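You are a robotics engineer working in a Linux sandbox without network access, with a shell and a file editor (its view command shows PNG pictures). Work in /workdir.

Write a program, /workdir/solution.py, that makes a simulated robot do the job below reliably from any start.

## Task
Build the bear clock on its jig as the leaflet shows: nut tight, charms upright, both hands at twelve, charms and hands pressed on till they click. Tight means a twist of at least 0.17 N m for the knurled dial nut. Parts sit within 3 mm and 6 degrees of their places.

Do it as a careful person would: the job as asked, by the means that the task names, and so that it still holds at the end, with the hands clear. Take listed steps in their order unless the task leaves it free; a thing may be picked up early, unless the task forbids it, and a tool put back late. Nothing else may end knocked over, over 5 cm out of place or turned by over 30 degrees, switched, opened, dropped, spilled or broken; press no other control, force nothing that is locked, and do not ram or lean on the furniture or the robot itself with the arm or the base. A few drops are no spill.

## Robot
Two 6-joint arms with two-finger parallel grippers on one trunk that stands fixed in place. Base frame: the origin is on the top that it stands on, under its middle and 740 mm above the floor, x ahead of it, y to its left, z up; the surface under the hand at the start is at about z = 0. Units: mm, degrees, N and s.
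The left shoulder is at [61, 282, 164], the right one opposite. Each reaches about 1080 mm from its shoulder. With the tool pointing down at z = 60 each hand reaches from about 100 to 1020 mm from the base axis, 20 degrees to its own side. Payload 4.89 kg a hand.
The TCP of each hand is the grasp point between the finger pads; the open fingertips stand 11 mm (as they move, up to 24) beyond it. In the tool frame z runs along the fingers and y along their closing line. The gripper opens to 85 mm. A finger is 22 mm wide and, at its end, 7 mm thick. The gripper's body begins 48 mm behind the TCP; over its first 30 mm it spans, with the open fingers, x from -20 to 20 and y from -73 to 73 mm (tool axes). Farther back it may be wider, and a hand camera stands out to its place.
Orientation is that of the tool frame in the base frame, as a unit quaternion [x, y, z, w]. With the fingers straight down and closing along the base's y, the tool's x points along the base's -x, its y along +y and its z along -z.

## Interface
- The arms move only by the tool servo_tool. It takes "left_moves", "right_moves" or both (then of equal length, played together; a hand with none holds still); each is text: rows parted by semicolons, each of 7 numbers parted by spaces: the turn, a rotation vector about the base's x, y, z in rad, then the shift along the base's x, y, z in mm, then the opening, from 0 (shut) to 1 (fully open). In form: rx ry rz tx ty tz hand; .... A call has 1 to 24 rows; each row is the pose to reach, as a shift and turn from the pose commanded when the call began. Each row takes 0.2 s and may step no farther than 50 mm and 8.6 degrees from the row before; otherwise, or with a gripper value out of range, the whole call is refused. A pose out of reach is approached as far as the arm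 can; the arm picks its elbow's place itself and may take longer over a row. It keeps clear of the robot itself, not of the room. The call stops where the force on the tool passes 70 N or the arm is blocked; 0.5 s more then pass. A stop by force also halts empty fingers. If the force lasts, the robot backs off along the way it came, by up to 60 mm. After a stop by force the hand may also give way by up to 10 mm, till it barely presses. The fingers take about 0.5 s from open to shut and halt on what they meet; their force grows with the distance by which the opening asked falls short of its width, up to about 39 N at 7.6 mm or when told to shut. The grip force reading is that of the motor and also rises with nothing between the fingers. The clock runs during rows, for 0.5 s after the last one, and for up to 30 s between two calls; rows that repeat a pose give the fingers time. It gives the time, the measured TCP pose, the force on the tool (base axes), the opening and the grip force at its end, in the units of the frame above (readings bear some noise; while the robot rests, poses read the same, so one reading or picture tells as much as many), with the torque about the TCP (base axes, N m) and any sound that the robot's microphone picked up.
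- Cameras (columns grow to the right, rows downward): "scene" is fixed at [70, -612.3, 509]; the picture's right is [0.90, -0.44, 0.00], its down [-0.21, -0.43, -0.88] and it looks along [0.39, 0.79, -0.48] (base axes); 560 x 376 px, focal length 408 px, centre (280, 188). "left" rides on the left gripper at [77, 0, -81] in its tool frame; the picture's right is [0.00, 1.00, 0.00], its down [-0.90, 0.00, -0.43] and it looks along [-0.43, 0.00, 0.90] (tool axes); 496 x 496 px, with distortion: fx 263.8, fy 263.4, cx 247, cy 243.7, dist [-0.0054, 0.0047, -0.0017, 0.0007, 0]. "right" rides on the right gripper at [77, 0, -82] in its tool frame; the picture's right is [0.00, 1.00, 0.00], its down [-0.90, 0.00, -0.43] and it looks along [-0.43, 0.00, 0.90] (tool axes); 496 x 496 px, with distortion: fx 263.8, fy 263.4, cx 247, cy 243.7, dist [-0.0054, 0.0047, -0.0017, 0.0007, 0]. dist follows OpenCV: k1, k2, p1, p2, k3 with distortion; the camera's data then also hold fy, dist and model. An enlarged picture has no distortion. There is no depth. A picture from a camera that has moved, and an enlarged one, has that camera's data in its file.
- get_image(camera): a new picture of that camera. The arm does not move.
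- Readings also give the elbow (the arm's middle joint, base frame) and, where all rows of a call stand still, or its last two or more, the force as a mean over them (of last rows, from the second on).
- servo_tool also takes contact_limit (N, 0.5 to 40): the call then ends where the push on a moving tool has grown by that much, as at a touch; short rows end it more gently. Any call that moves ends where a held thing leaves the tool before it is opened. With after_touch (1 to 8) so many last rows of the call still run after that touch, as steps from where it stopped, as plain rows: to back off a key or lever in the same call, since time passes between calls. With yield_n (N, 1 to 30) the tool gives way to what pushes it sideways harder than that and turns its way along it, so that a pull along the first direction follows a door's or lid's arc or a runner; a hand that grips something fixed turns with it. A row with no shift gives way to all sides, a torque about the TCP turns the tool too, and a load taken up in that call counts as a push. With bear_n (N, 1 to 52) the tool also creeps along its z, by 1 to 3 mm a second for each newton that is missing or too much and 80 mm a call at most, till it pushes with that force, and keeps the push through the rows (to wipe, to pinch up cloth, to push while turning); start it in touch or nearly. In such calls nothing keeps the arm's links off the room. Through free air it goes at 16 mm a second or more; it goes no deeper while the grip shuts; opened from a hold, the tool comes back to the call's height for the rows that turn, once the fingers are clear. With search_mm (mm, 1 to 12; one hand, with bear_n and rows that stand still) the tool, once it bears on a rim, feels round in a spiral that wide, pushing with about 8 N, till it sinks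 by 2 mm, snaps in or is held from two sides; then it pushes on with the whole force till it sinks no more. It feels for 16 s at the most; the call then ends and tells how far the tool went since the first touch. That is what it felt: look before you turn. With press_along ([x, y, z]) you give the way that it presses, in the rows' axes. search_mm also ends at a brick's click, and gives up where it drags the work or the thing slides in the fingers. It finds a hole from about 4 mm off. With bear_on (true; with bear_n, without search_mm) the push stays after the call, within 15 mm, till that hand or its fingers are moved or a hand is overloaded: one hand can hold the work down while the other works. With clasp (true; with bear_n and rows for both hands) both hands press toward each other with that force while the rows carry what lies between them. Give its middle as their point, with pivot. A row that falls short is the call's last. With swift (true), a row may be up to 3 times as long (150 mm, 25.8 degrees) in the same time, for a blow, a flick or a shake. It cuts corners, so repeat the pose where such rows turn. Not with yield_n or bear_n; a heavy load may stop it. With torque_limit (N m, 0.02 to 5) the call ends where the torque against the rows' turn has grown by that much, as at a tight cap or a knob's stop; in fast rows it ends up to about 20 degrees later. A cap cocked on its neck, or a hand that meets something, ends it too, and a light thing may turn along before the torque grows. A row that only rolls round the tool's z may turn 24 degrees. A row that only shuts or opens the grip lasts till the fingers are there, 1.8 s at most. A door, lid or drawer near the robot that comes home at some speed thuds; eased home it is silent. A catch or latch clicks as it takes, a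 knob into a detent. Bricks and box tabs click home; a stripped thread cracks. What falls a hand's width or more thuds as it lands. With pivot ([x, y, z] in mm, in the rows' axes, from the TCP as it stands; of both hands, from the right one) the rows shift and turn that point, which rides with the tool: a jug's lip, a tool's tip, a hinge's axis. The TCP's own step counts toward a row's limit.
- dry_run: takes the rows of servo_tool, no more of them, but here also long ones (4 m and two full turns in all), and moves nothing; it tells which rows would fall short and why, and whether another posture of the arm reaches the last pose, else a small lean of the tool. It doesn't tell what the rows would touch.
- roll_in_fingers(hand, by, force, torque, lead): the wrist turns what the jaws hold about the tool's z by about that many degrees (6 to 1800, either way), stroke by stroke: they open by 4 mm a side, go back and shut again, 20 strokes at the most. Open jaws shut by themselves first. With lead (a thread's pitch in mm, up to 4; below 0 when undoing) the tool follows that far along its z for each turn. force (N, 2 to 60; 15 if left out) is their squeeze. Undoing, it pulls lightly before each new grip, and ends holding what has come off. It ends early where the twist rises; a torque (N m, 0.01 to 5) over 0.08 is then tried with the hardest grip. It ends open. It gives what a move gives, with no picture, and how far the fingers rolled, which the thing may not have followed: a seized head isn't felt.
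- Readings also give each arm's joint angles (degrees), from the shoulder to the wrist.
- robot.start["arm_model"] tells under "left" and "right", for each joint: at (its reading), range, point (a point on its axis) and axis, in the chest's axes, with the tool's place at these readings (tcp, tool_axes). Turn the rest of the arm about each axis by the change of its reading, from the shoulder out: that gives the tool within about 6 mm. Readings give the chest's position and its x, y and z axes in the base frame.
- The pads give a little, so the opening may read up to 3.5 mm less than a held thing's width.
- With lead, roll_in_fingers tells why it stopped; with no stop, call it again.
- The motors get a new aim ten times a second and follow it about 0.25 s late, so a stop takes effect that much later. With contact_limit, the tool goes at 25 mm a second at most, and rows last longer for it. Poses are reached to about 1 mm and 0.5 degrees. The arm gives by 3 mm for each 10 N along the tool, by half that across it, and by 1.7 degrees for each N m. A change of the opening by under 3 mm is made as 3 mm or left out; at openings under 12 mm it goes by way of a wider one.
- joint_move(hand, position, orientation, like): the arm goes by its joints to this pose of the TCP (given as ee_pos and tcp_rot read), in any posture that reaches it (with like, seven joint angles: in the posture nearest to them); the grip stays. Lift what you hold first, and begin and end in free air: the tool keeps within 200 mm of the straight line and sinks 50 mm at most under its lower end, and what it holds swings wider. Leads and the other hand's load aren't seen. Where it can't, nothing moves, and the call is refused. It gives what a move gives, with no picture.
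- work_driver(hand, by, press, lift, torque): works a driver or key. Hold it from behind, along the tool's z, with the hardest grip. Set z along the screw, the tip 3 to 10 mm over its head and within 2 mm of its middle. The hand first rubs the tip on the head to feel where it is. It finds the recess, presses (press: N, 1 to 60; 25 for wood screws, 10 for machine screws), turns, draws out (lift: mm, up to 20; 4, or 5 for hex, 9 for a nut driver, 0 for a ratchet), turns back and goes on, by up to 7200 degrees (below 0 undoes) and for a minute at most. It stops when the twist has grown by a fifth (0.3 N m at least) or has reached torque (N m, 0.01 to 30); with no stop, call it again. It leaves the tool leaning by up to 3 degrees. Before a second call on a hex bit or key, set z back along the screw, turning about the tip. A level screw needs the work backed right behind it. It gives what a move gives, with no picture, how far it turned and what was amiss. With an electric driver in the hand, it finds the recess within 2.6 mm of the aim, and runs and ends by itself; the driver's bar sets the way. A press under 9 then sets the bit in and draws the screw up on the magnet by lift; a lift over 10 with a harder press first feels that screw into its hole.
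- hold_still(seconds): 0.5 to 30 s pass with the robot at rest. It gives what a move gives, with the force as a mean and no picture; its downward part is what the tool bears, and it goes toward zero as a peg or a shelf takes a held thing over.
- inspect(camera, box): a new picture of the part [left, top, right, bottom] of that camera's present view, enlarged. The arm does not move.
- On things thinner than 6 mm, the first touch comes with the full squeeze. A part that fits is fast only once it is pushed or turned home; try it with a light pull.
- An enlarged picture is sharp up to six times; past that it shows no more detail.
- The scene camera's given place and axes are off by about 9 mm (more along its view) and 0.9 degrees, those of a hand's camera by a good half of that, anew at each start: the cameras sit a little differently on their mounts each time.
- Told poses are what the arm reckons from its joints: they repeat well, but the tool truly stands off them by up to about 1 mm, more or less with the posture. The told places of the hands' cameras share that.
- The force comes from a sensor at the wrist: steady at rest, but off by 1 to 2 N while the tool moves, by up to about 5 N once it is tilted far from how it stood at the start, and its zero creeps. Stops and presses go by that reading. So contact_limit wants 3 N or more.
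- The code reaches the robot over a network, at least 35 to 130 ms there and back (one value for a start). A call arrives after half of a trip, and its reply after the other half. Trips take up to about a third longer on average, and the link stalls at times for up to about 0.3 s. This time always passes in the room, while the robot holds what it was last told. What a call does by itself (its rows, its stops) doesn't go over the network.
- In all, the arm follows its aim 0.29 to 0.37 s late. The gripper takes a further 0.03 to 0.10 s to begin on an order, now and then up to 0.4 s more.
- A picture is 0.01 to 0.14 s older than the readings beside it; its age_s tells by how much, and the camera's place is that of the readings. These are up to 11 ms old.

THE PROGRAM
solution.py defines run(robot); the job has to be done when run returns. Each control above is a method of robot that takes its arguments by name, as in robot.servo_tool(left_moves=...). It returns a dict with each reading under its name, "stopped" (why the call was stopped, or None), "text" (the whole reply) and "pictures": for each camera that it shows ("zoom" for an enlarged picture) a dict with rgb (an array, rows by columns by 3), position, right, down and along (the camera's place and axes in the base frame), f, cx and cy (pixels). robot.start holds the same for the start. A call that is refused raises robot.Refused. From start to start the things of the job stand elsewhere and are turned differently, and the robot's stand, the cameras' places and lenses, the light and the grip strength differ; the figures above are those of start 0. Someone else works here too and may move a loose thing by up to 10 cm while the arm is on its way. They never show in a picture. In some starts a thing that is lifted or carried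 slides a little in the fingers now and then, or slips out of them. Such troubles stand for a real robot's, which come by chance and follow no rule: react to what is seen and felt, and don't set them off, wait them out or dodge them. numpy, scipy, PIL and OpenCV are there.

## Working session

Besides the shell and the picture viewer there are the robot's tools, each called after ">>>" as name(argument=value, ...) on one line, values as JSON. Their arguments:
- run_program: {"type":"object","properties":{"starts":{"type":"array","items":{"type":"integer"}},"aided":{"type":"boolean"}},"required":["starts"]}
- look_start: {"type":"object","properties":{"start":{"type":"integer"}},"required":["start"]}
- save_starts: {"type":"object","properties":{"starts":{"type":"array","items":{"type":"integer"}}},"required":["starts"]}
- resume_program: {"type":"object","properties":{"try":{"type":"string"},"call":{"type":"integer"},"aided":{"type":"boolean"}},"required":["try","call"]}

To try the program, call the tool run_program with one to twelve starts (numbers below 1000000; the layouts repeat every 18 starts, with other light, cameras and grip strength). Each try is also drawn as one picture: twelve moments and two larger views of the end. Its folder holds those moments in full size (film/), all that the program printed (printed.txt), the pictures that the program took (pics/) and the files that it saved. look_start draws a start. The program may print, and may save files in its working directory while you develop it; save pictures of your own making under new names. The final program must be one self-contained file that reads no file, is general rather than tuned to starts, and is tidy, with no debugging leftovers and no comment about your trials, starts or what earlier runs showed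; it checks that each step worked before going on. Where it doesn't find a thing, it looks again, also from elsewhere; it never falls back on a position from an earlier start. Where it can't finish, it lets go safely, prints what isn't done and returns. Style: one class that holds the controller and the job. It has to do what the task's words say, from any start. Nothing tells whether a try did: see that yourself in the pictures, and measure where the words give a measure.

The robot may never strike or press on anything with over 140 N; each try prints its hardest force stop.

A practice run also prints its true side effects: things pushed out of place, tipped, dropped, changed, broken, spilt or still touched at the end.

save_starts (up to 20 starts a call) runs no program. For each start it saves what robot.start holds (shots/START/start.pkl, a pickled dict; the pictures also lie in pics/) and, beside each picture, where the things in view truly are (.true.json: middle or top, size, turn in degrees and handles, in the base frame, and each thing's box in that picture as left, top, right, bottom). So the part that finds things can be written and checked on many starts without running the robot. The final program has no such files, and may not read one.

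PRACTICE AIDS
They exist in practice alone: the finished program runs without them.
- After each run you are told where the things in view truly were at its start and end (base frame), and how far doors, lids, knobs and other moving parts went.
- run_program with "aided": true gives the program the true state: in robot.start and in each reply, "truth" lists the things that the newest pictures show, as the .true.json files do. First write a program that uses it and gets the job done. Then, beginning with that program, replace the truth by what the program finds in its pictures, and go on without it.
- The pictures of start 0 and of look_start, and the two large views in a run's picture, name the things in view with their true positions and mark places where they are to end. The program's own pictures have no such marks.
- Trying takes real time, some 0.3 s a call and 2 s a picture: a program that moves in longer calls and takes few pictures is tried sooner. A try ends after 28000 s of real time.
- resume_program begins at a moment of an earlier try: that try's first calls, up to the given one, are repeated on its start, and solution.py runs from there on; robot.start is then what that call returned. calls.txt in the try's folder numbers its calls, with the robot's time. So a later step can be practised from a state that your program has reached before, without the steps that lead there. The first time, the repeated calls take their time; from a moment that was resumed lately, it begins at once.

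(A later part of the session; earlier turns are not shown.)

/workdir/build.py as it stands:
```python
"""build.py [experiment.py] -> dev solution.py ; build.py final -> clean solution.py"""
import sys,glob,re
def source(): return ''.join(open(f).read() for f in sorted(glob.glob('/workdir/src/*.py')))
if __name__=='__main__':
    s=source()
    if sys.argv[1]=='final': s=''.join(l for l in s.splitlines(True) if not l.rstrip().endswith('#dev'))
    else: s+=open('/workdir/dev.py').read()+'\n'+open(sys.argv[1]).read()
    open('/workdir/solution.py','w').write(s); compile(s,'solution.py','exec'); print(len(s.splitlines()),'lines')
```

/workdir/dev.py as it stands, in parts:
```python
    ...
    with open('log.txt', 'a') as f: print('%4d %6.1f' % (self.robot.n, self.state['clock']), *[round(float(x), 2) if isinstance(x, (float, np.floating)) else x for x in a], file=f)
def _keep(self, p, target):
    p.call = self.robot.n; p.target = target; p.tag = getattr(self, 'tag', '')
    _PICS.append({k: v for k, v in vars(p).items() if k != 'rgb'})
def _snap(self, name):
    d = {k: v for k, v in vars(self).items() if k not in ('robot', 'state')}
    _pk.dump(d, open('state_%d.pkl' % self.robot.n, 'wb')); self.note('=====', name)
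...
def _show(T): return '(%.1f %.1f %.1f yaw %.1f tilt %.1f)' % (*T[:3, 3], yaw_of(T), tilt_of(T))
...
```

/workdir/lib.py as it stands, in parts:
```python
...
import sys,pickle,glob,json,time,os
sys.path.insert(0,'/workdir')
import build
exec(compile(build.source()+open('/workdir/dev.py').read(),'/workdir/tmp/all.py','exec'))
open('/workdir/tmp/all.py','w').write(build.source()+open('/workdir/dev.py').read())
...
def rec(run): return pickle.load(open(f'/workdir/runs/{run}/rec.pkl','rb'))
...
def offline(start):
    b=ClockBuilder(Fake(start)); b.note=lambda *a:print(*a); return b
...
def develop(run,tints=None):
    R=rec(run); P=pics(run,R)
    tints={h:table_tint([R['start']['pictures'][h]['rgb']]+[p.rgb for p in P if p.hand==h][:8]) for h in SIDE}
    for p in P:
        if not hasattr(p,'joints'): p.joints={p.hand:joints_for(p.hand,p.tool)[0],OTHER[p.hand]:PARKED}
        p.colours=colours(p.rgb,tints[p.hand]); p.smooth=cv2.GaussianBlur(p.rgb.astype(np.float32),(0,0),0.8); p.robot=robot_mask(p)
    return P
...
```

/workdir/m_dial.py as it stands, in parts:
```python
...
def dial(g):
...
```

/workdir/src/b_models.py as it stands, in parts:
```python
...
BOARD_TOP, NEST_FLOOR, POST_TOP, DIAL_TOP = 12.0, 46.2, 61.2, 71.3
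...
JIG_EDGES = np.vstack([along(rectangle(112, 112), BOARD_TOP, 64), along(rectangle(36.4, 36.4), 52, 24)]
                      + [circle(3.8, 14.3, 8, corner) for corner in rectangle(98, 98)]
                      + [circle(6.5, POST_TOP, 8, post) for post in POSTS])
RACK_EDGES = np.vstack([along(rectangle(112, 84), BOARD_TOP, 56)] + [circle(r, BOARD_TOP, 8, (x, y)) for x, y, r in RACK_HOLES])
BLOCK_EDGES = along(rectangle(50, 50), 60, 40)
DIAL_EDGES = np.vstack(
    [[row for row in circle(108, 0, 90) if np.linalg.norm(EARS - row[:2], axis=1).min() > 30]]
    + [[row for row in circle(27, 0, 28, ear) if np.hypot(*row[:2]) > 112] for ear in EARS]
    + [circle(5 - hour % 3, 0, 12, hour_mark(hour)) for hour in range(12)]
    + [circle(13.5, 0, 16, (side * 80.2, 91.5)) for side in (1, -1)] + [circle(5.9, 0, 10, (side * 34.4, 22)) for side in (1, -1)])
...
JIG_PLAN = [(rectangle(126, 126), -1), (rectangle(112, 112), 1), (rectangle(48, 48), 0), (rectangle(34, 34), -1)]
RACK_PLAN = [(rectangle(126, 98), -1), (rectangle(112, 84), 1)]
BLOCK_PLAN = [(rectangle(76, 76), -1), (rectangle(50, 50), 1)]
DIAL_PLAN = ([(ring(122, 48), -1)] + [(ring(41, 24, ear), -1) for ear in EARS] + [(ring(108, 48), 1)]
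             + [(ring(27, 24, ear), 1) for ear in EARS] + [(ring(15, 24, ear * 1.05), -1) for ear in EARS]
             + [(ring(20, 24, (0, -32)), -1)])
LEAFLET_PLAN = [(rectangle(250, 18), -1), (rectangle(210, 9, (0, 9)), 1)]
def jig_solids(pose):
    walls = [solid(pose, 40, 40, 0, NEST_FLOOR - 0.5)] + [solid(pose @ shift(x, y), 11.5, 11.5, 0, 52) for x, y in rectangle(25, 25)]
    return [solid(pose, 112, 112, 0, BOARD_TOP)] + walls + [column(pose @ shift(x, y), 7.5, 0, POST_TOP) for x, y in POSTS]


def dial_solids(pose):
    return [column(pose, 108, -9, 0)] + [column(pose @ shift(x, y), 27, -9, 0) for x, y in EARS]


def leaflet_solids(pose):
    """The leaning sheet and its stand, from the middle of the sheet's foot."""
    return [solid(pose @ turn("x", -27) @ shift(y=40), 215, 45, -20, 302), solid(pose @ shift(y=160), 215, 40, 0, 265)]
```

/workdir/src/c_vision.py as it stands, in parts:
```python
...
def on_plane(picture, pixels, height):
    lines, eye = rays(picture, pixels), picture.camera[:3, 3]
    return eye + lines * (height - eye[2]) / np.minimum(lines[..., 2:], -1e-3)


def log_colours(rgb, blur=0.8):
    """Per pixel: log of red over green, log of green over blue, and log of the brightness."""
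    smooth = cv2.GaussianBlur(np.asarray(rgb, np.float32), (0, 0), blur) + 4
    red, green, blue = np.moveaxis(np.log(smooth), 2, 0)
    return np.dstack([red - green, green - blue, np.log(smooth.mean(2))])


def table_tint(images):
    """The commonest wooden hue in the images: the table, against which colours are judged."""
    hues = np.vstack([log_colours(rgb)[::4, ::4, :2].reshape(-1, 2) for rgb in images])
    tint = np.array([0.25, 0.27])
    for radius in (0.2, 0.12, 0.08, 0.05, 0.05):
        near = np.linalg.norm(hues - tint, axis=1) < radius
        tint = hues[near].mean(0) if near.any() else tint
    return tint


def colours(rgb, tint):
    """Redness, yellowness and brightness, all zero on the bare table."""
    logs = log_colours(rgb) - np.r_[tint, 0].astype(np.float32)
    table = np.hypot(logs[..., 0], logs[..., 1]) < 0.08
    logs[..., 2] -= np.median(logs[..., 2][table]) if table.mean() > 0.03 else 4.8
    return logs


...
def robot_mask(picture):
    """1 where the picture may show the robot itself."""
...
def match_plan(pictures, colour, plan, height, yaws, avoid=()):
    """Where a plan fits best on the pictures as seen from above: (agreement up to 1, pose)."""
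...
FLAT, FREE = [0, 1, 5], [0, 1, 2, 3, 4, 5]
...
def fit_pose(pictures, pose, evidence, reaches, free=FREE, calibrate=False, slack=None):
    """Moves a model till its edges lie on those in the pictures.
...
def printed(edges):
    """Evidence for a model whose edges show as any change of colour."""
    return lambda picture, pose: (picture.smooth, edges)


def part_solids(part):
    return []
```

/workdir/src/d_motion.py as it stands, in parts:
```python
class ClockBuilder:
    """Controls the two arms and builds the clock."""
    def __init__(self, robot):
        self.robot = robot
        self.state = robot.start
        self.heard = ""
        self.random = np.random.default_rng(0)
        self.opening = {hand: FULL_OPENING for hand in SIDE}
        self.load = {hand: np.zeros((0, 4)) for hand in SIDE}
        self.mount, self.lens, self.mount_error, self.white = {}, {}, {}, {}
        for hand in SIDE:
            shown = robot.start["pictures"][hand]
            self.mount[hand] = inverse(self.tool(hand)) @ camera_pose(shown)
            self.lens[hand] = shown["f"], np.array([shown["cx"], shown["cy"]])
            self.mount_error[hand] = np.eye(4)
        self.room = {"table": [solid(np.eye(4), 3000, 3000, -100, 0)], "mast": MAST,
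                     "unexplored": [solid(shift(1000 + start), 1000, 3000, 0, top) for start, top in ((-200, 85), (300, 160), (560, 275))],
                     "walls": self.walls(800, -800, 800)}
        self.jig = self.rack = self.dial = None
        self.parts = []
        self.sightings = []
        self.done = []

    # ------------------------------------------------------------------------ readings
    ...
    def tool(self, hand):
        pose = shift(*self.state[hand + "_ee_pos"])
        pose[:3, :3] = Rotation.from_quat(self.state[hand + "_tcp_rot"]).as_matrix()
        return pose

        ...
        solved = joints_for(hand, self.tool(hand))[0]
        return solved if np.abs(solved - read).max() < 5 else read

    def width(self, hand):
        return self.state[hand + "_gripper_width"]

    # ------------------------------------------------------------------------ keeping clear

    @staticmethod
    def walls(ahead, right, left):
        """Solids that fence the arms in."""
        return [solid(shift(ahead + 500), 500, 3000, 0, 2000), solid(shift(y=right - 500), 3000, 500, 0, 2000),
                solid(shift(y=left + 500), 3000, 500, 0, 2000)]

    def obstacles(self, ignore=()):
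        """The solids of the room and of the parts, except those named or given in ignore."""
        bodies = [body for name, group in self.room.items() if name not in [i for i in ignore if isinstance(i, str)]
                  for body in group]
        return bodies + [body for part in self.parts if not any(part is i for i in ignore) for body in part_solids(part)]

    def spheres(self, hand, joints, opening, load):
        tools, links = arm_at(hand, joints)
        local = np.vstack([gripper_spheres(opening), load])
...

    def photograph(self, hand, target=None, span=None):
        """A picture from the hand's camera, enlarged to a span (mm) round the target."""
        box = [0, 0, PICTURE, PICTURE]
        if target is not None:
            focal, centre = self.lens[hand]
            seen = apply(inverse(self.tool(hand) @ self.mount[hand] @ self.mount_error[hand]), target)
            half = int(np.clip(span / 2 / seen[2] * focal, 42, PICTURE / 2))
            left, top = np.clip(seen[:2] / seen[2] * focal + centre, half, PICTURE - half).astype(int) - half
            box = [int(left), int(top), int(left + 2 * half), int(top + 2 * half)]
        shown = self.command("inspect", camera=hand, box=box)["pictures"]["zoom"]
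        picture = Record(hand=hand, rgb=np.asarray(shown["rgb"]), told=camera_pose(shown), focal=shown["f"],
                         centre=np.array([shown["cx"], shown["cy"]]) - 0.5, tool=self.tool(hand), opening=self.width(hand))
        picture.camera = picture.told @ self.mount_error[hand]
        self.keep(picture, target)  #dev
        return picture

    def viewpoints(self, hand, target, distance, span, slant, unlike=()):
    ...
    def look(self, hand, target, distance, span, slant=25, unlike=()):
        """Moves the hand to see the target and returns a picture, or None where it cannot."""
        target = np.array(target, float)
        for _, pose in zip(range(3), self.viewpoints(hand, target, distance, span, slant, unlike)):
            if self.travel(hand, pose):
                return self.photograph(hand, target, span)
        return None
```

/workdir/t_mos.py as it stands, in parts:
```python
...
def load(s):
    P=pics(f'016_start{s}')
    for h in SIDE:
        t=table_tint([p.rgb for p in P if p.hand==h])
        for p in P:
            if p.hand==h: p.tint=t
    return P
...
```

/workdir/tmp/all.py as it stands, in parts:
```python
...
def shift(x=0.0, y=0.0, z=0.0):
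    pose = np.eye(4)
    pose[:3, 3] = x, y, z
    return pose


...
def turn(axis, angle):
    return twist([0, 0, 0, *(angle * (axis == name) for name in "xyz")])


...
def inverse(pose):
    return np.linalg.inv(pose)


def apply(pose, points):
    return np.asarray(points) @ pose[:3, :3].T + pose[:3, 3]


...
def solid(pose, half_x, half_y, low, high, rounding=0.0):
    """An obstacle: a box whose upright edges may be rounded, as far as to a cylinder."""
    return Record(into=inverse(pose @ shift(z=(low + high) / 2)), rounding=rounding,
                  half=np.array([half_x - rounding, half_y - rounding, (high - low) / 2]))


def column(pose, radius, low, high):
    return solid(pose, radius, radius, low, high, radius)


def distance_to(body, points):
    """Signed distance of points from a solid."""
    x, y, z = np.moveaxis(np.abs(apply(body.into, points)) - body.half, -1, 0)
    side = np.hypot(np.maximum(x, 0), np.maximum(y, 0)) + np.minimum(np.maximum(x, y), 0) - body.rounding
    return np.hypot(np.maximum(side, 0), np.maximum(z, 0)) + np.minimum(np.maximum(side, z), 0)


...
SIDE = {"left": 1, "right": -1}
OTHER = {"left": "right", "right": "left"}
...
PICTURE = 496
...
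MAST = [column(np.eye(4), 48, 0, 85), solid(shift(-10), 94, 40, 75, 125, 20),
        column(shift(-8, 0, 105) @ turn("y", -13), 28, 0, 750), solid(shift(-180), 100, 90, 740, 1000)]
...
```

```bash
cd /workdir; python3 - <<'E'
import re
def sub(f,a,b):
    s=open(f).read(); assert s.count(a)==1,(f,a,s.count(a)); open(f,'w').write(s.replace(a,b))
open('ed.py','w').write('''def sub(f,a,b):
    f='/workdir/src/'+f if '/' not in f and f[1]=='_' and f[0] in 'abcdefgh' and not __import__('os').path.exists('/workdir/'+f) else f
    s=open(f).read(); assert s.count(a)==1,(f,a,s.count(a)); open(f,'w').write(s.replace(a,b))
''')
sub('src/b_models.py','RACK_EDGES =','FULL_WALL_EDGES = np.array([[x, y, 52, 1, 0, 0] for x in range(-10, 11, 2) for y in (-28.8, -36.4)], float)\nRACK_EDGES =')
sub('src/c_vision.py','''def table_tint(images):
    """The commonest wooden hue in the images: the table, against which colours are judged."""
    hues = np.vstack([log_colours(rgb)[::4, ::4, :2].reshape(-1, 2) for rgb in images])
''','''def table_tint(images):
    """The commonest wooden hue in the images: the table, against which colours are judged."""
    hues = np.vstack([log_colours(rgb)[::8, ::8, :2].reshape(-1, 2) for rgb in images])
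''')
sub('src/c_vision.py','''def part_solids(part):''','''def search(pictures, colour, plan, edges, height, yaws, avoid=(), free=FLAT, calibrate=False):
    """Tries the likeliest places of a large thing against its edges: (merit up to 2, pose)."""
    avoid, best = list(avoid), (0.0, np.eye(4))
    for _ in range(3):
        score, pose = match_plan(pictures, colour, plan, height, yaws, avoid)
        avoid.append((pose, 120))
        pose = shift(z=height * (free == FREE)) @ pose
        pose, agreement, _ = fit_pose(pictures, pose, printed(edges), [14, 9, 6, 4, 3, 2], free, calibrate)
        if agreement > 0.35 and score + agreement > best[0]:
            best = score + agreement, pose
        if best[0] > 1.25:
            break
    return best


def part_solids(part):''')
sub('src/d_motion.py','''        self.mount, self.lens, self.mount_error, self.white = {}, {}, {}, {}
''','''        self.mount, self.lens, self.mount_error, self.overviews, self.tint = {}, {}, {}, {}, {}
''')
sub('src/d_motion.py','''            self.mount_error[hand] = np.eye(4)
        self.room = {"table": [solid(np.eye(4), 3000, 3000, -100, 0)], "mast": MAST,
                     "unexplored": [solid(shift(1000 + start), 1000, 3000, 0, top) for start, top in ((-200, 85), (300, 160), (560, 275))],
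                     "walls": self.walls(800, -800, 800)}
        self.jig = self.rack = self.dial = None
''','''            self.mount_error[hand] = np.eye(4)
            self.overviews[hand] = [shown["rgb"]]
        self.calibrated = set()
        self.room = {"table": [solid(np.eye(4), 3000, 3000, -100, 0)], "mast": MAST,
                     "clutter": [solid(np.eye(4), 3000, 3000, 0, 28)], "unexplored": unexplored(-3000, 3000),
                     "walls": walls(800, self.tool("right")[1, 3] - 300, self.tool("left")[1, 3] + 300)}
        self.main = "left"
        self.jig = self.rack = self.dial = self.block = None
''')
s=open('src/d_motion.py').read()
a=s.index('    @staticmethod\n    def walls'); b=s.index('    def obstacles')
s=s[:a]+s[b:]; open('src/d_motion.py','w').write(s)
open('src/b_models.py','a').write('''

def walls(ahead, right, left):
    """Solids that fence the arms in."""
    return [solid(shift(ahead + 500), 500, 3000, 0, 2000), solid(shift(y=min(right, -800) - 500), 3000, 500, 0, 2000),
            solid(shift(y=max(left, 800) + 500), 3000, 500, 0, 2000)]


def unexplored(right, left):
    """Room left for what may stand on a stretch of the bench: low things in front, leaflets behind."""
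    return [solid(shift(1000 + start, (right + left) / 2), 1000, (left - right) / 2, 0, top)
            for start, top in ((-200, 85), (300, 160), (560, 275))]
''')
sub('src/d_motion.py','''                         centre=np.array([shown["cx"], shown["cy"]]) - 0.5, tool=self.tool(hand), opening=self.width(hand))
        picture.camera = picture.told @ self.mount_error[hand]
        self.keep(picture, target)  #dev
        return picture
''','''                         centre=np.array([shown["cx"], shown["cy"]]) - 0.5, tool=self.tool(hand), opening=self.width(hand),
                         joints={name: self.joints(name) for name in SIDE})
        if hand not in self.tint or span > 500:
            self.overviews[hand].append(picture.rgb)
            self.tint[hand] = table_tint(self.overviews[hand])
        picture.camera = picture.told @ self.mount_error[hand]
        self.keep(picture, target)  #dev
        picture.colours = colours(picture.rgb, self.tint[hand])
        picture.smooth = cv2.GaussianBlur(picture.rgb.astype(np.float32), (0, 0), 0.8)
        picture.robot = robot_mask(picture)
        return picture
''')
sub('src/d_motion.py','''    def photograph(self, hand, target=None, span=None):
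        """A picture from the hand's camera, enlarged to a span (mm) round the target."""
        box = [0, 0, PICTURE, PICTURE]
        if target is not None:
            focal, centre = self.lens[hand]
            seen = apply(inverse(self.tool(hand) @ self.mount[hand] @ self.mount_error[hand]), target)
            half = int(np.clip(span / 2 / seen[2] * focal, 42, PICTURE / 2))
            left, top = np.clip(seen[:2] / seen[2] * focal + centre, half, PICTURE - half).astype(int) - half
            box = [int(left), int(top), int(left + 2 * half), int(top + 2 * half)]
''','''    def photograph(self, hand, target, span):
        """A picture from the hand's camera, enlarged to a span (mm) round the target."""
        focal, centre = self.lens[hand]
        seen = apply(inverse(self.tool(hand) @ self.mount[hand] @ self.mount_error[hand]), target)
        half = int(np.clip(span / 2 / seen[2] * focal, 42, PICTURE / 2))
        left, top = np.clip(seen[:2] / seen[2] * focal + centre, half, PICTURE - half).astype(int) - half
        box = [int(left), int(top), int(left + 2 * half), int(top + 2 * half)]
''')
s=open('src/d_motion.py').read().rstrip('\n')+'''

    def look_round(self, hand, target, distance, span, slants):
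        """Pictures of the target from several sides."""
        pictures = []
        for slant in slants:
            pictures += filter(None, [self.look(hand, target, distance, span, slant, pictures)])
        return pictures
'''
open('src/d_motion.py','w').write(s)
E
cat > src/e_survey.py <<'E'

    # ------------------------------------------------------------------------ the survey

    def find_jig(self):
        """Looks along the bench till the jig is seen; the arm on its side becomes the main one."""
        pictures = []
        middle = self.tool("left")[1, 3] - 140
        for slant, across in product((10, 28), (0, -300, 300, -600, -900)):
            hand = "left" if middle + across > -100 else "right"
            pictures += self.look_round(hand, [330, middle + across, 0], 520, 760, [slant])
            merit, pose = max((search(group, pale_wood, JIG_PLAN, JIG_EDGES, BOARD_TOP, range(0, 90, 3), calibrate=True)
                               for group in (pictures[-1:], pictures)[:len(pictures)]), key=lambda found: found[0], default=(0, None))
            self.note("jig", merit)  #dev
            if merit > 0.8 and hand != ("left" if pose[1, 3] > 0 else "right"):
                hand = OTHER[hand]
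                pictures += self.look_round(hand, pose[:3, 3], 520, 760, [slant])
            if merit > 0.8:
                self.room["jig"] = jig_solids(pose)
                pose, close = self.calibrate(hand, pose, JIG_EDGES)
                if pose is not None:
                    turned = [pose @ turn("z", 90 * quarter) for quarter in range(4)]
                    self.jig = max(turned, key=lambda p: fit_pose(close, p, printed(FULL_WALL_EDGES), [1], FLAT, slack=[0.05] * 6)[1])
                    self.main, self.room["jig"] = hand, jig_solids(self.jig)
                    return
        raise RuntimeError("the jig is nowhere to be seen")

    def calibrate(self, hand, pose, edges, slack=None):
        """Finds how a hand's camera sits, from several views of one board.

        Returns the board's pose, or None if the views do not agree, and the pictures.
        """
        pictures = self.look_round(hand, pose[:3, 3] + [0, 0, BOARD_TOP], 300, 300, (32, 20, 32, 20, 32))
        pose, agreement, error = fit_pose(pictures, pose, printed(edges), [12, 12, 8, 5, 3, 2, 1, 1], FLAT, True, slack)
        self.note("calibrated", hand, agreement, _show(pose), error[:3, 3])  #dev
        if agreement < 0.28 or len(pictures) < 3:
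            return None, pictures
        self.calibrated.add(hand)
        self.mount_error[hand] = self.mount_error[hand] @ error
        for picture in pictures:
            picture.camera = picture.told @ self.mount_error[hand]
        return pose, pictures

    def overview(self, slant):
        """Pictures that cover the bench round the jig."""
        side, middle = SIDE[self.main], self.jig[1, 3]
        return [picture for x, y in ((180, 220), (490, 220), (490, -80), (490, -380), (180, -380), (180, -80))
                for picture in self.look_round(self.main, [x, middle + side * y, 0], 520, 560, [slant])]

    def find_dial(self, pictures):
        """The pose of the loose dial's face, or None."""
        found = [search(pictures, pale_wood, DIAL_PLAN, DIAL_EDGES, height, range(0, 360, 6), free=FREE) for height in (69, 40, 9)]
        merit, pose = max(found, key=lambda one: one[0])
        self.note("dial", [round(m, 2) for m, _ in found], _show(pose))  #dev
        return pose if merit > 1.0 else None

    def find_block(self, pictures):
        merit, pose = search(pictures, dark_wood, BLOCK_PLAN, BLOCK_EDGES, 60, range(0, 90, 5), [(self.jig, 130)])
        self.note("block", merit, _show(pose))  #dev
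        if merit > 0.95:
            self.block, self.room["block"] = pose, [solid(pose, 50, 50, 0, 60)]

    def survey(self):
        """Finds the jig and maps what stands round it."""
        self.find_jig()
        side, (x, y) = SIDE[self.main], self.jig[:2, 3]
        self.room["walls"] = walls(x + 495, y - 640, y + 640)
        pictures = self.overview(22)
        score, leaflet = match_plan(pictures, paper, LEAFLET_PLAN, 0, range(-130, -49, 2))
        self.note("leaflet", score, _show(leaflet))  #dev
        self.dial = self.find_dial(pictures)
        if self.dial is None:
            pictures += self.overview(8)
            self.dial = self.find_dial(pictures)
        if self.dial is None:
            raise RuntimeError("the dial is nowhere to be seen")
        self.room["dial"] = dial_solids(self.dial)
        self.room["block"] = [column(shift(*self.dial[:2, 3]), 75, 0, self.dial[2, 3] - 9)]
        self.find_block(pictures)
        merit, rack = search(pictures, pale_wood, RACK_PLAN, RACK_EDGES, BOARD_TOP, range(0, 180, 3),
                             [(self.jig, 150), (self.dial, 130), (shift(x, y - side * 900), 350)])
        self.note("rack", merit, _show(rack))  #dev
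        if merit > 0.75:
            self.rack, self.room["rack"] = rack, [solid(rack, 112, 84, 0, BOARD_TOP)]
        if score > 0.45:
            right, left = sorted((y - side * 650, y + side * 520))
            self.room["leaflet"] = leaflet_solids(leaflet)
            self.room["unexplored"] = unexplored(-3000, right) + unexplored(left, 3000)
        return pictures
E
cat > e_data.py <<'E'
def _layout(r):
    for s in range(18):
        st=_pk.load(open(f'/workdir/shots/{s}/start.pkl','rb'))
        if np.abs(np.array(st['left_ee_pos'])-r.start['left_ee_pos']).max()<1.5: return s
def _truth(s):
    import glob,json
    T={}
    for f in glob.glob(f'/workdir/shots/{s}/pics/*.true.json'):
        for t in json.load(open(f))['things']: T[(t['name'],tuple(t['centre']))]=t
    return list(T.values())
def experiment(r):
    b=ClockBuilder(r); b.tag='survey'
    P=b.survey(); b.snap('surveyed')
    s=_layout(r); b.note('layout',s)
    if s is None: print('no layout'); return
    T=[(t['name'],np.array(t['centre'],float)) for t in _truth(s) if any(k in t['name'] for k in('pegged','dial nut','hour','movement'))]
    for p in P:
        m=((p.colours[...,0]>0.5)&(p.colours[...,1]>-0.36)&(p.colours[...,1]<-0.1)&(p.robot==0)).astype(np.uint8)
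        n,l,st,c=cv2.connectedComponentsWithStats(m)
        for i in range(1,n):
            q=on_plane(p,c[i],5)
            if st[i,4]>100 and q[1]>b.jig[1,3]-560 and min(np.linalg.norm(q[:2]-t[1][:2]) for t in T)>35 and q[0]<660 and distance_to(b.room['leaflet'][0],q)>10: T.append(('minute hand',q))
    at=b.tool('left')[:3,3]
    while T:
        T.sort(key=lambda t:np.linalg.norm(t[1]-at)); name,at=T.pop(0); ps=[]
        for k in range(2):
            b.tag=(name,tuple(at))
            p=b.look('left',at,200,80 if 'pegged' in name or 'nut' in name else 125,32,ps)
            if p is None: b.note('no view',name,at); continue
            ps.append(p)
            if k==0: b.tag='wide'; b.photograph('left',at,260)
E
python3 - <<'E'
import sys; sys.path.insert(0,'/workdir')
from ed import sub
sub('/workdir/dev.py',"def _keep(self, p, target):\n    p.call","def _keep(self, p, target):\n    p.tint = self.tint[p.hand]; p.call")
sub('/workdir/dev.py',"if k not in ('robot', 'state')}","if k not in ('robot', 'state', 'overviews')}")
sub('/workdir/lib.py',"colours(p.rgb,tints[p.hand])","colours(p.rgb,getattr(p,'tint',tints[p.hand]))")
E
python3 build.py e_data.py && python3 - <<'E'
from lib import *
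P=develop('016_start5'); ST=pickle.load(open('tmp/static.pkl','rb'))
for s in (5,7,3,8):
    P=develop(f'016_start{s}')[:7]
    for p in P: p.camera=p.told@ST[s]['E']
    b=offline(rec(f'016_start{s}')['start']); b.jig=ST[s]['jig']; t=time.time()
    D=b.find_dial(P); b.find_block(P); print(time.time()-t)
E
```

```text
922 lines
dial [np.float64(1.53), 0.0, 0.0] (379.8 504.9 66.5 yaw -88.7 tilt 1.2)
block 0.0 (0.0 0.0 0.0 yaw 0.0 tilt 0.0)
3.5891058444976807
dial [np.float64(1.54), 0.0, 0.0] (146.4 1026.6 68.3 yaw -65.3 tilt 0.1)
block 0.0 (0.0 0.0 0.0 yaw 0.0 tilt 0.0)
3.6220576763153076
dial [0.0, np.float64(1.61), np.float64(1.66)] (500.7 450.8 10.2 yaw 141.0 tilt 0.5)
block 1.2966146184847904 (225.2 430.3 0.0 yaw -2.1 tilt 0.0)
2.4807283878326416
dial [np.float64(1.66), np.float64(1.59), np.float64(1.42)] (275.0 615.4 52.3 yaw -83.7 tilt 20.0)
block 0.9014606305531093 (189.3 546.8 0.0 yaw 15.4 tilt 0.0)
1.7893073558807373
```

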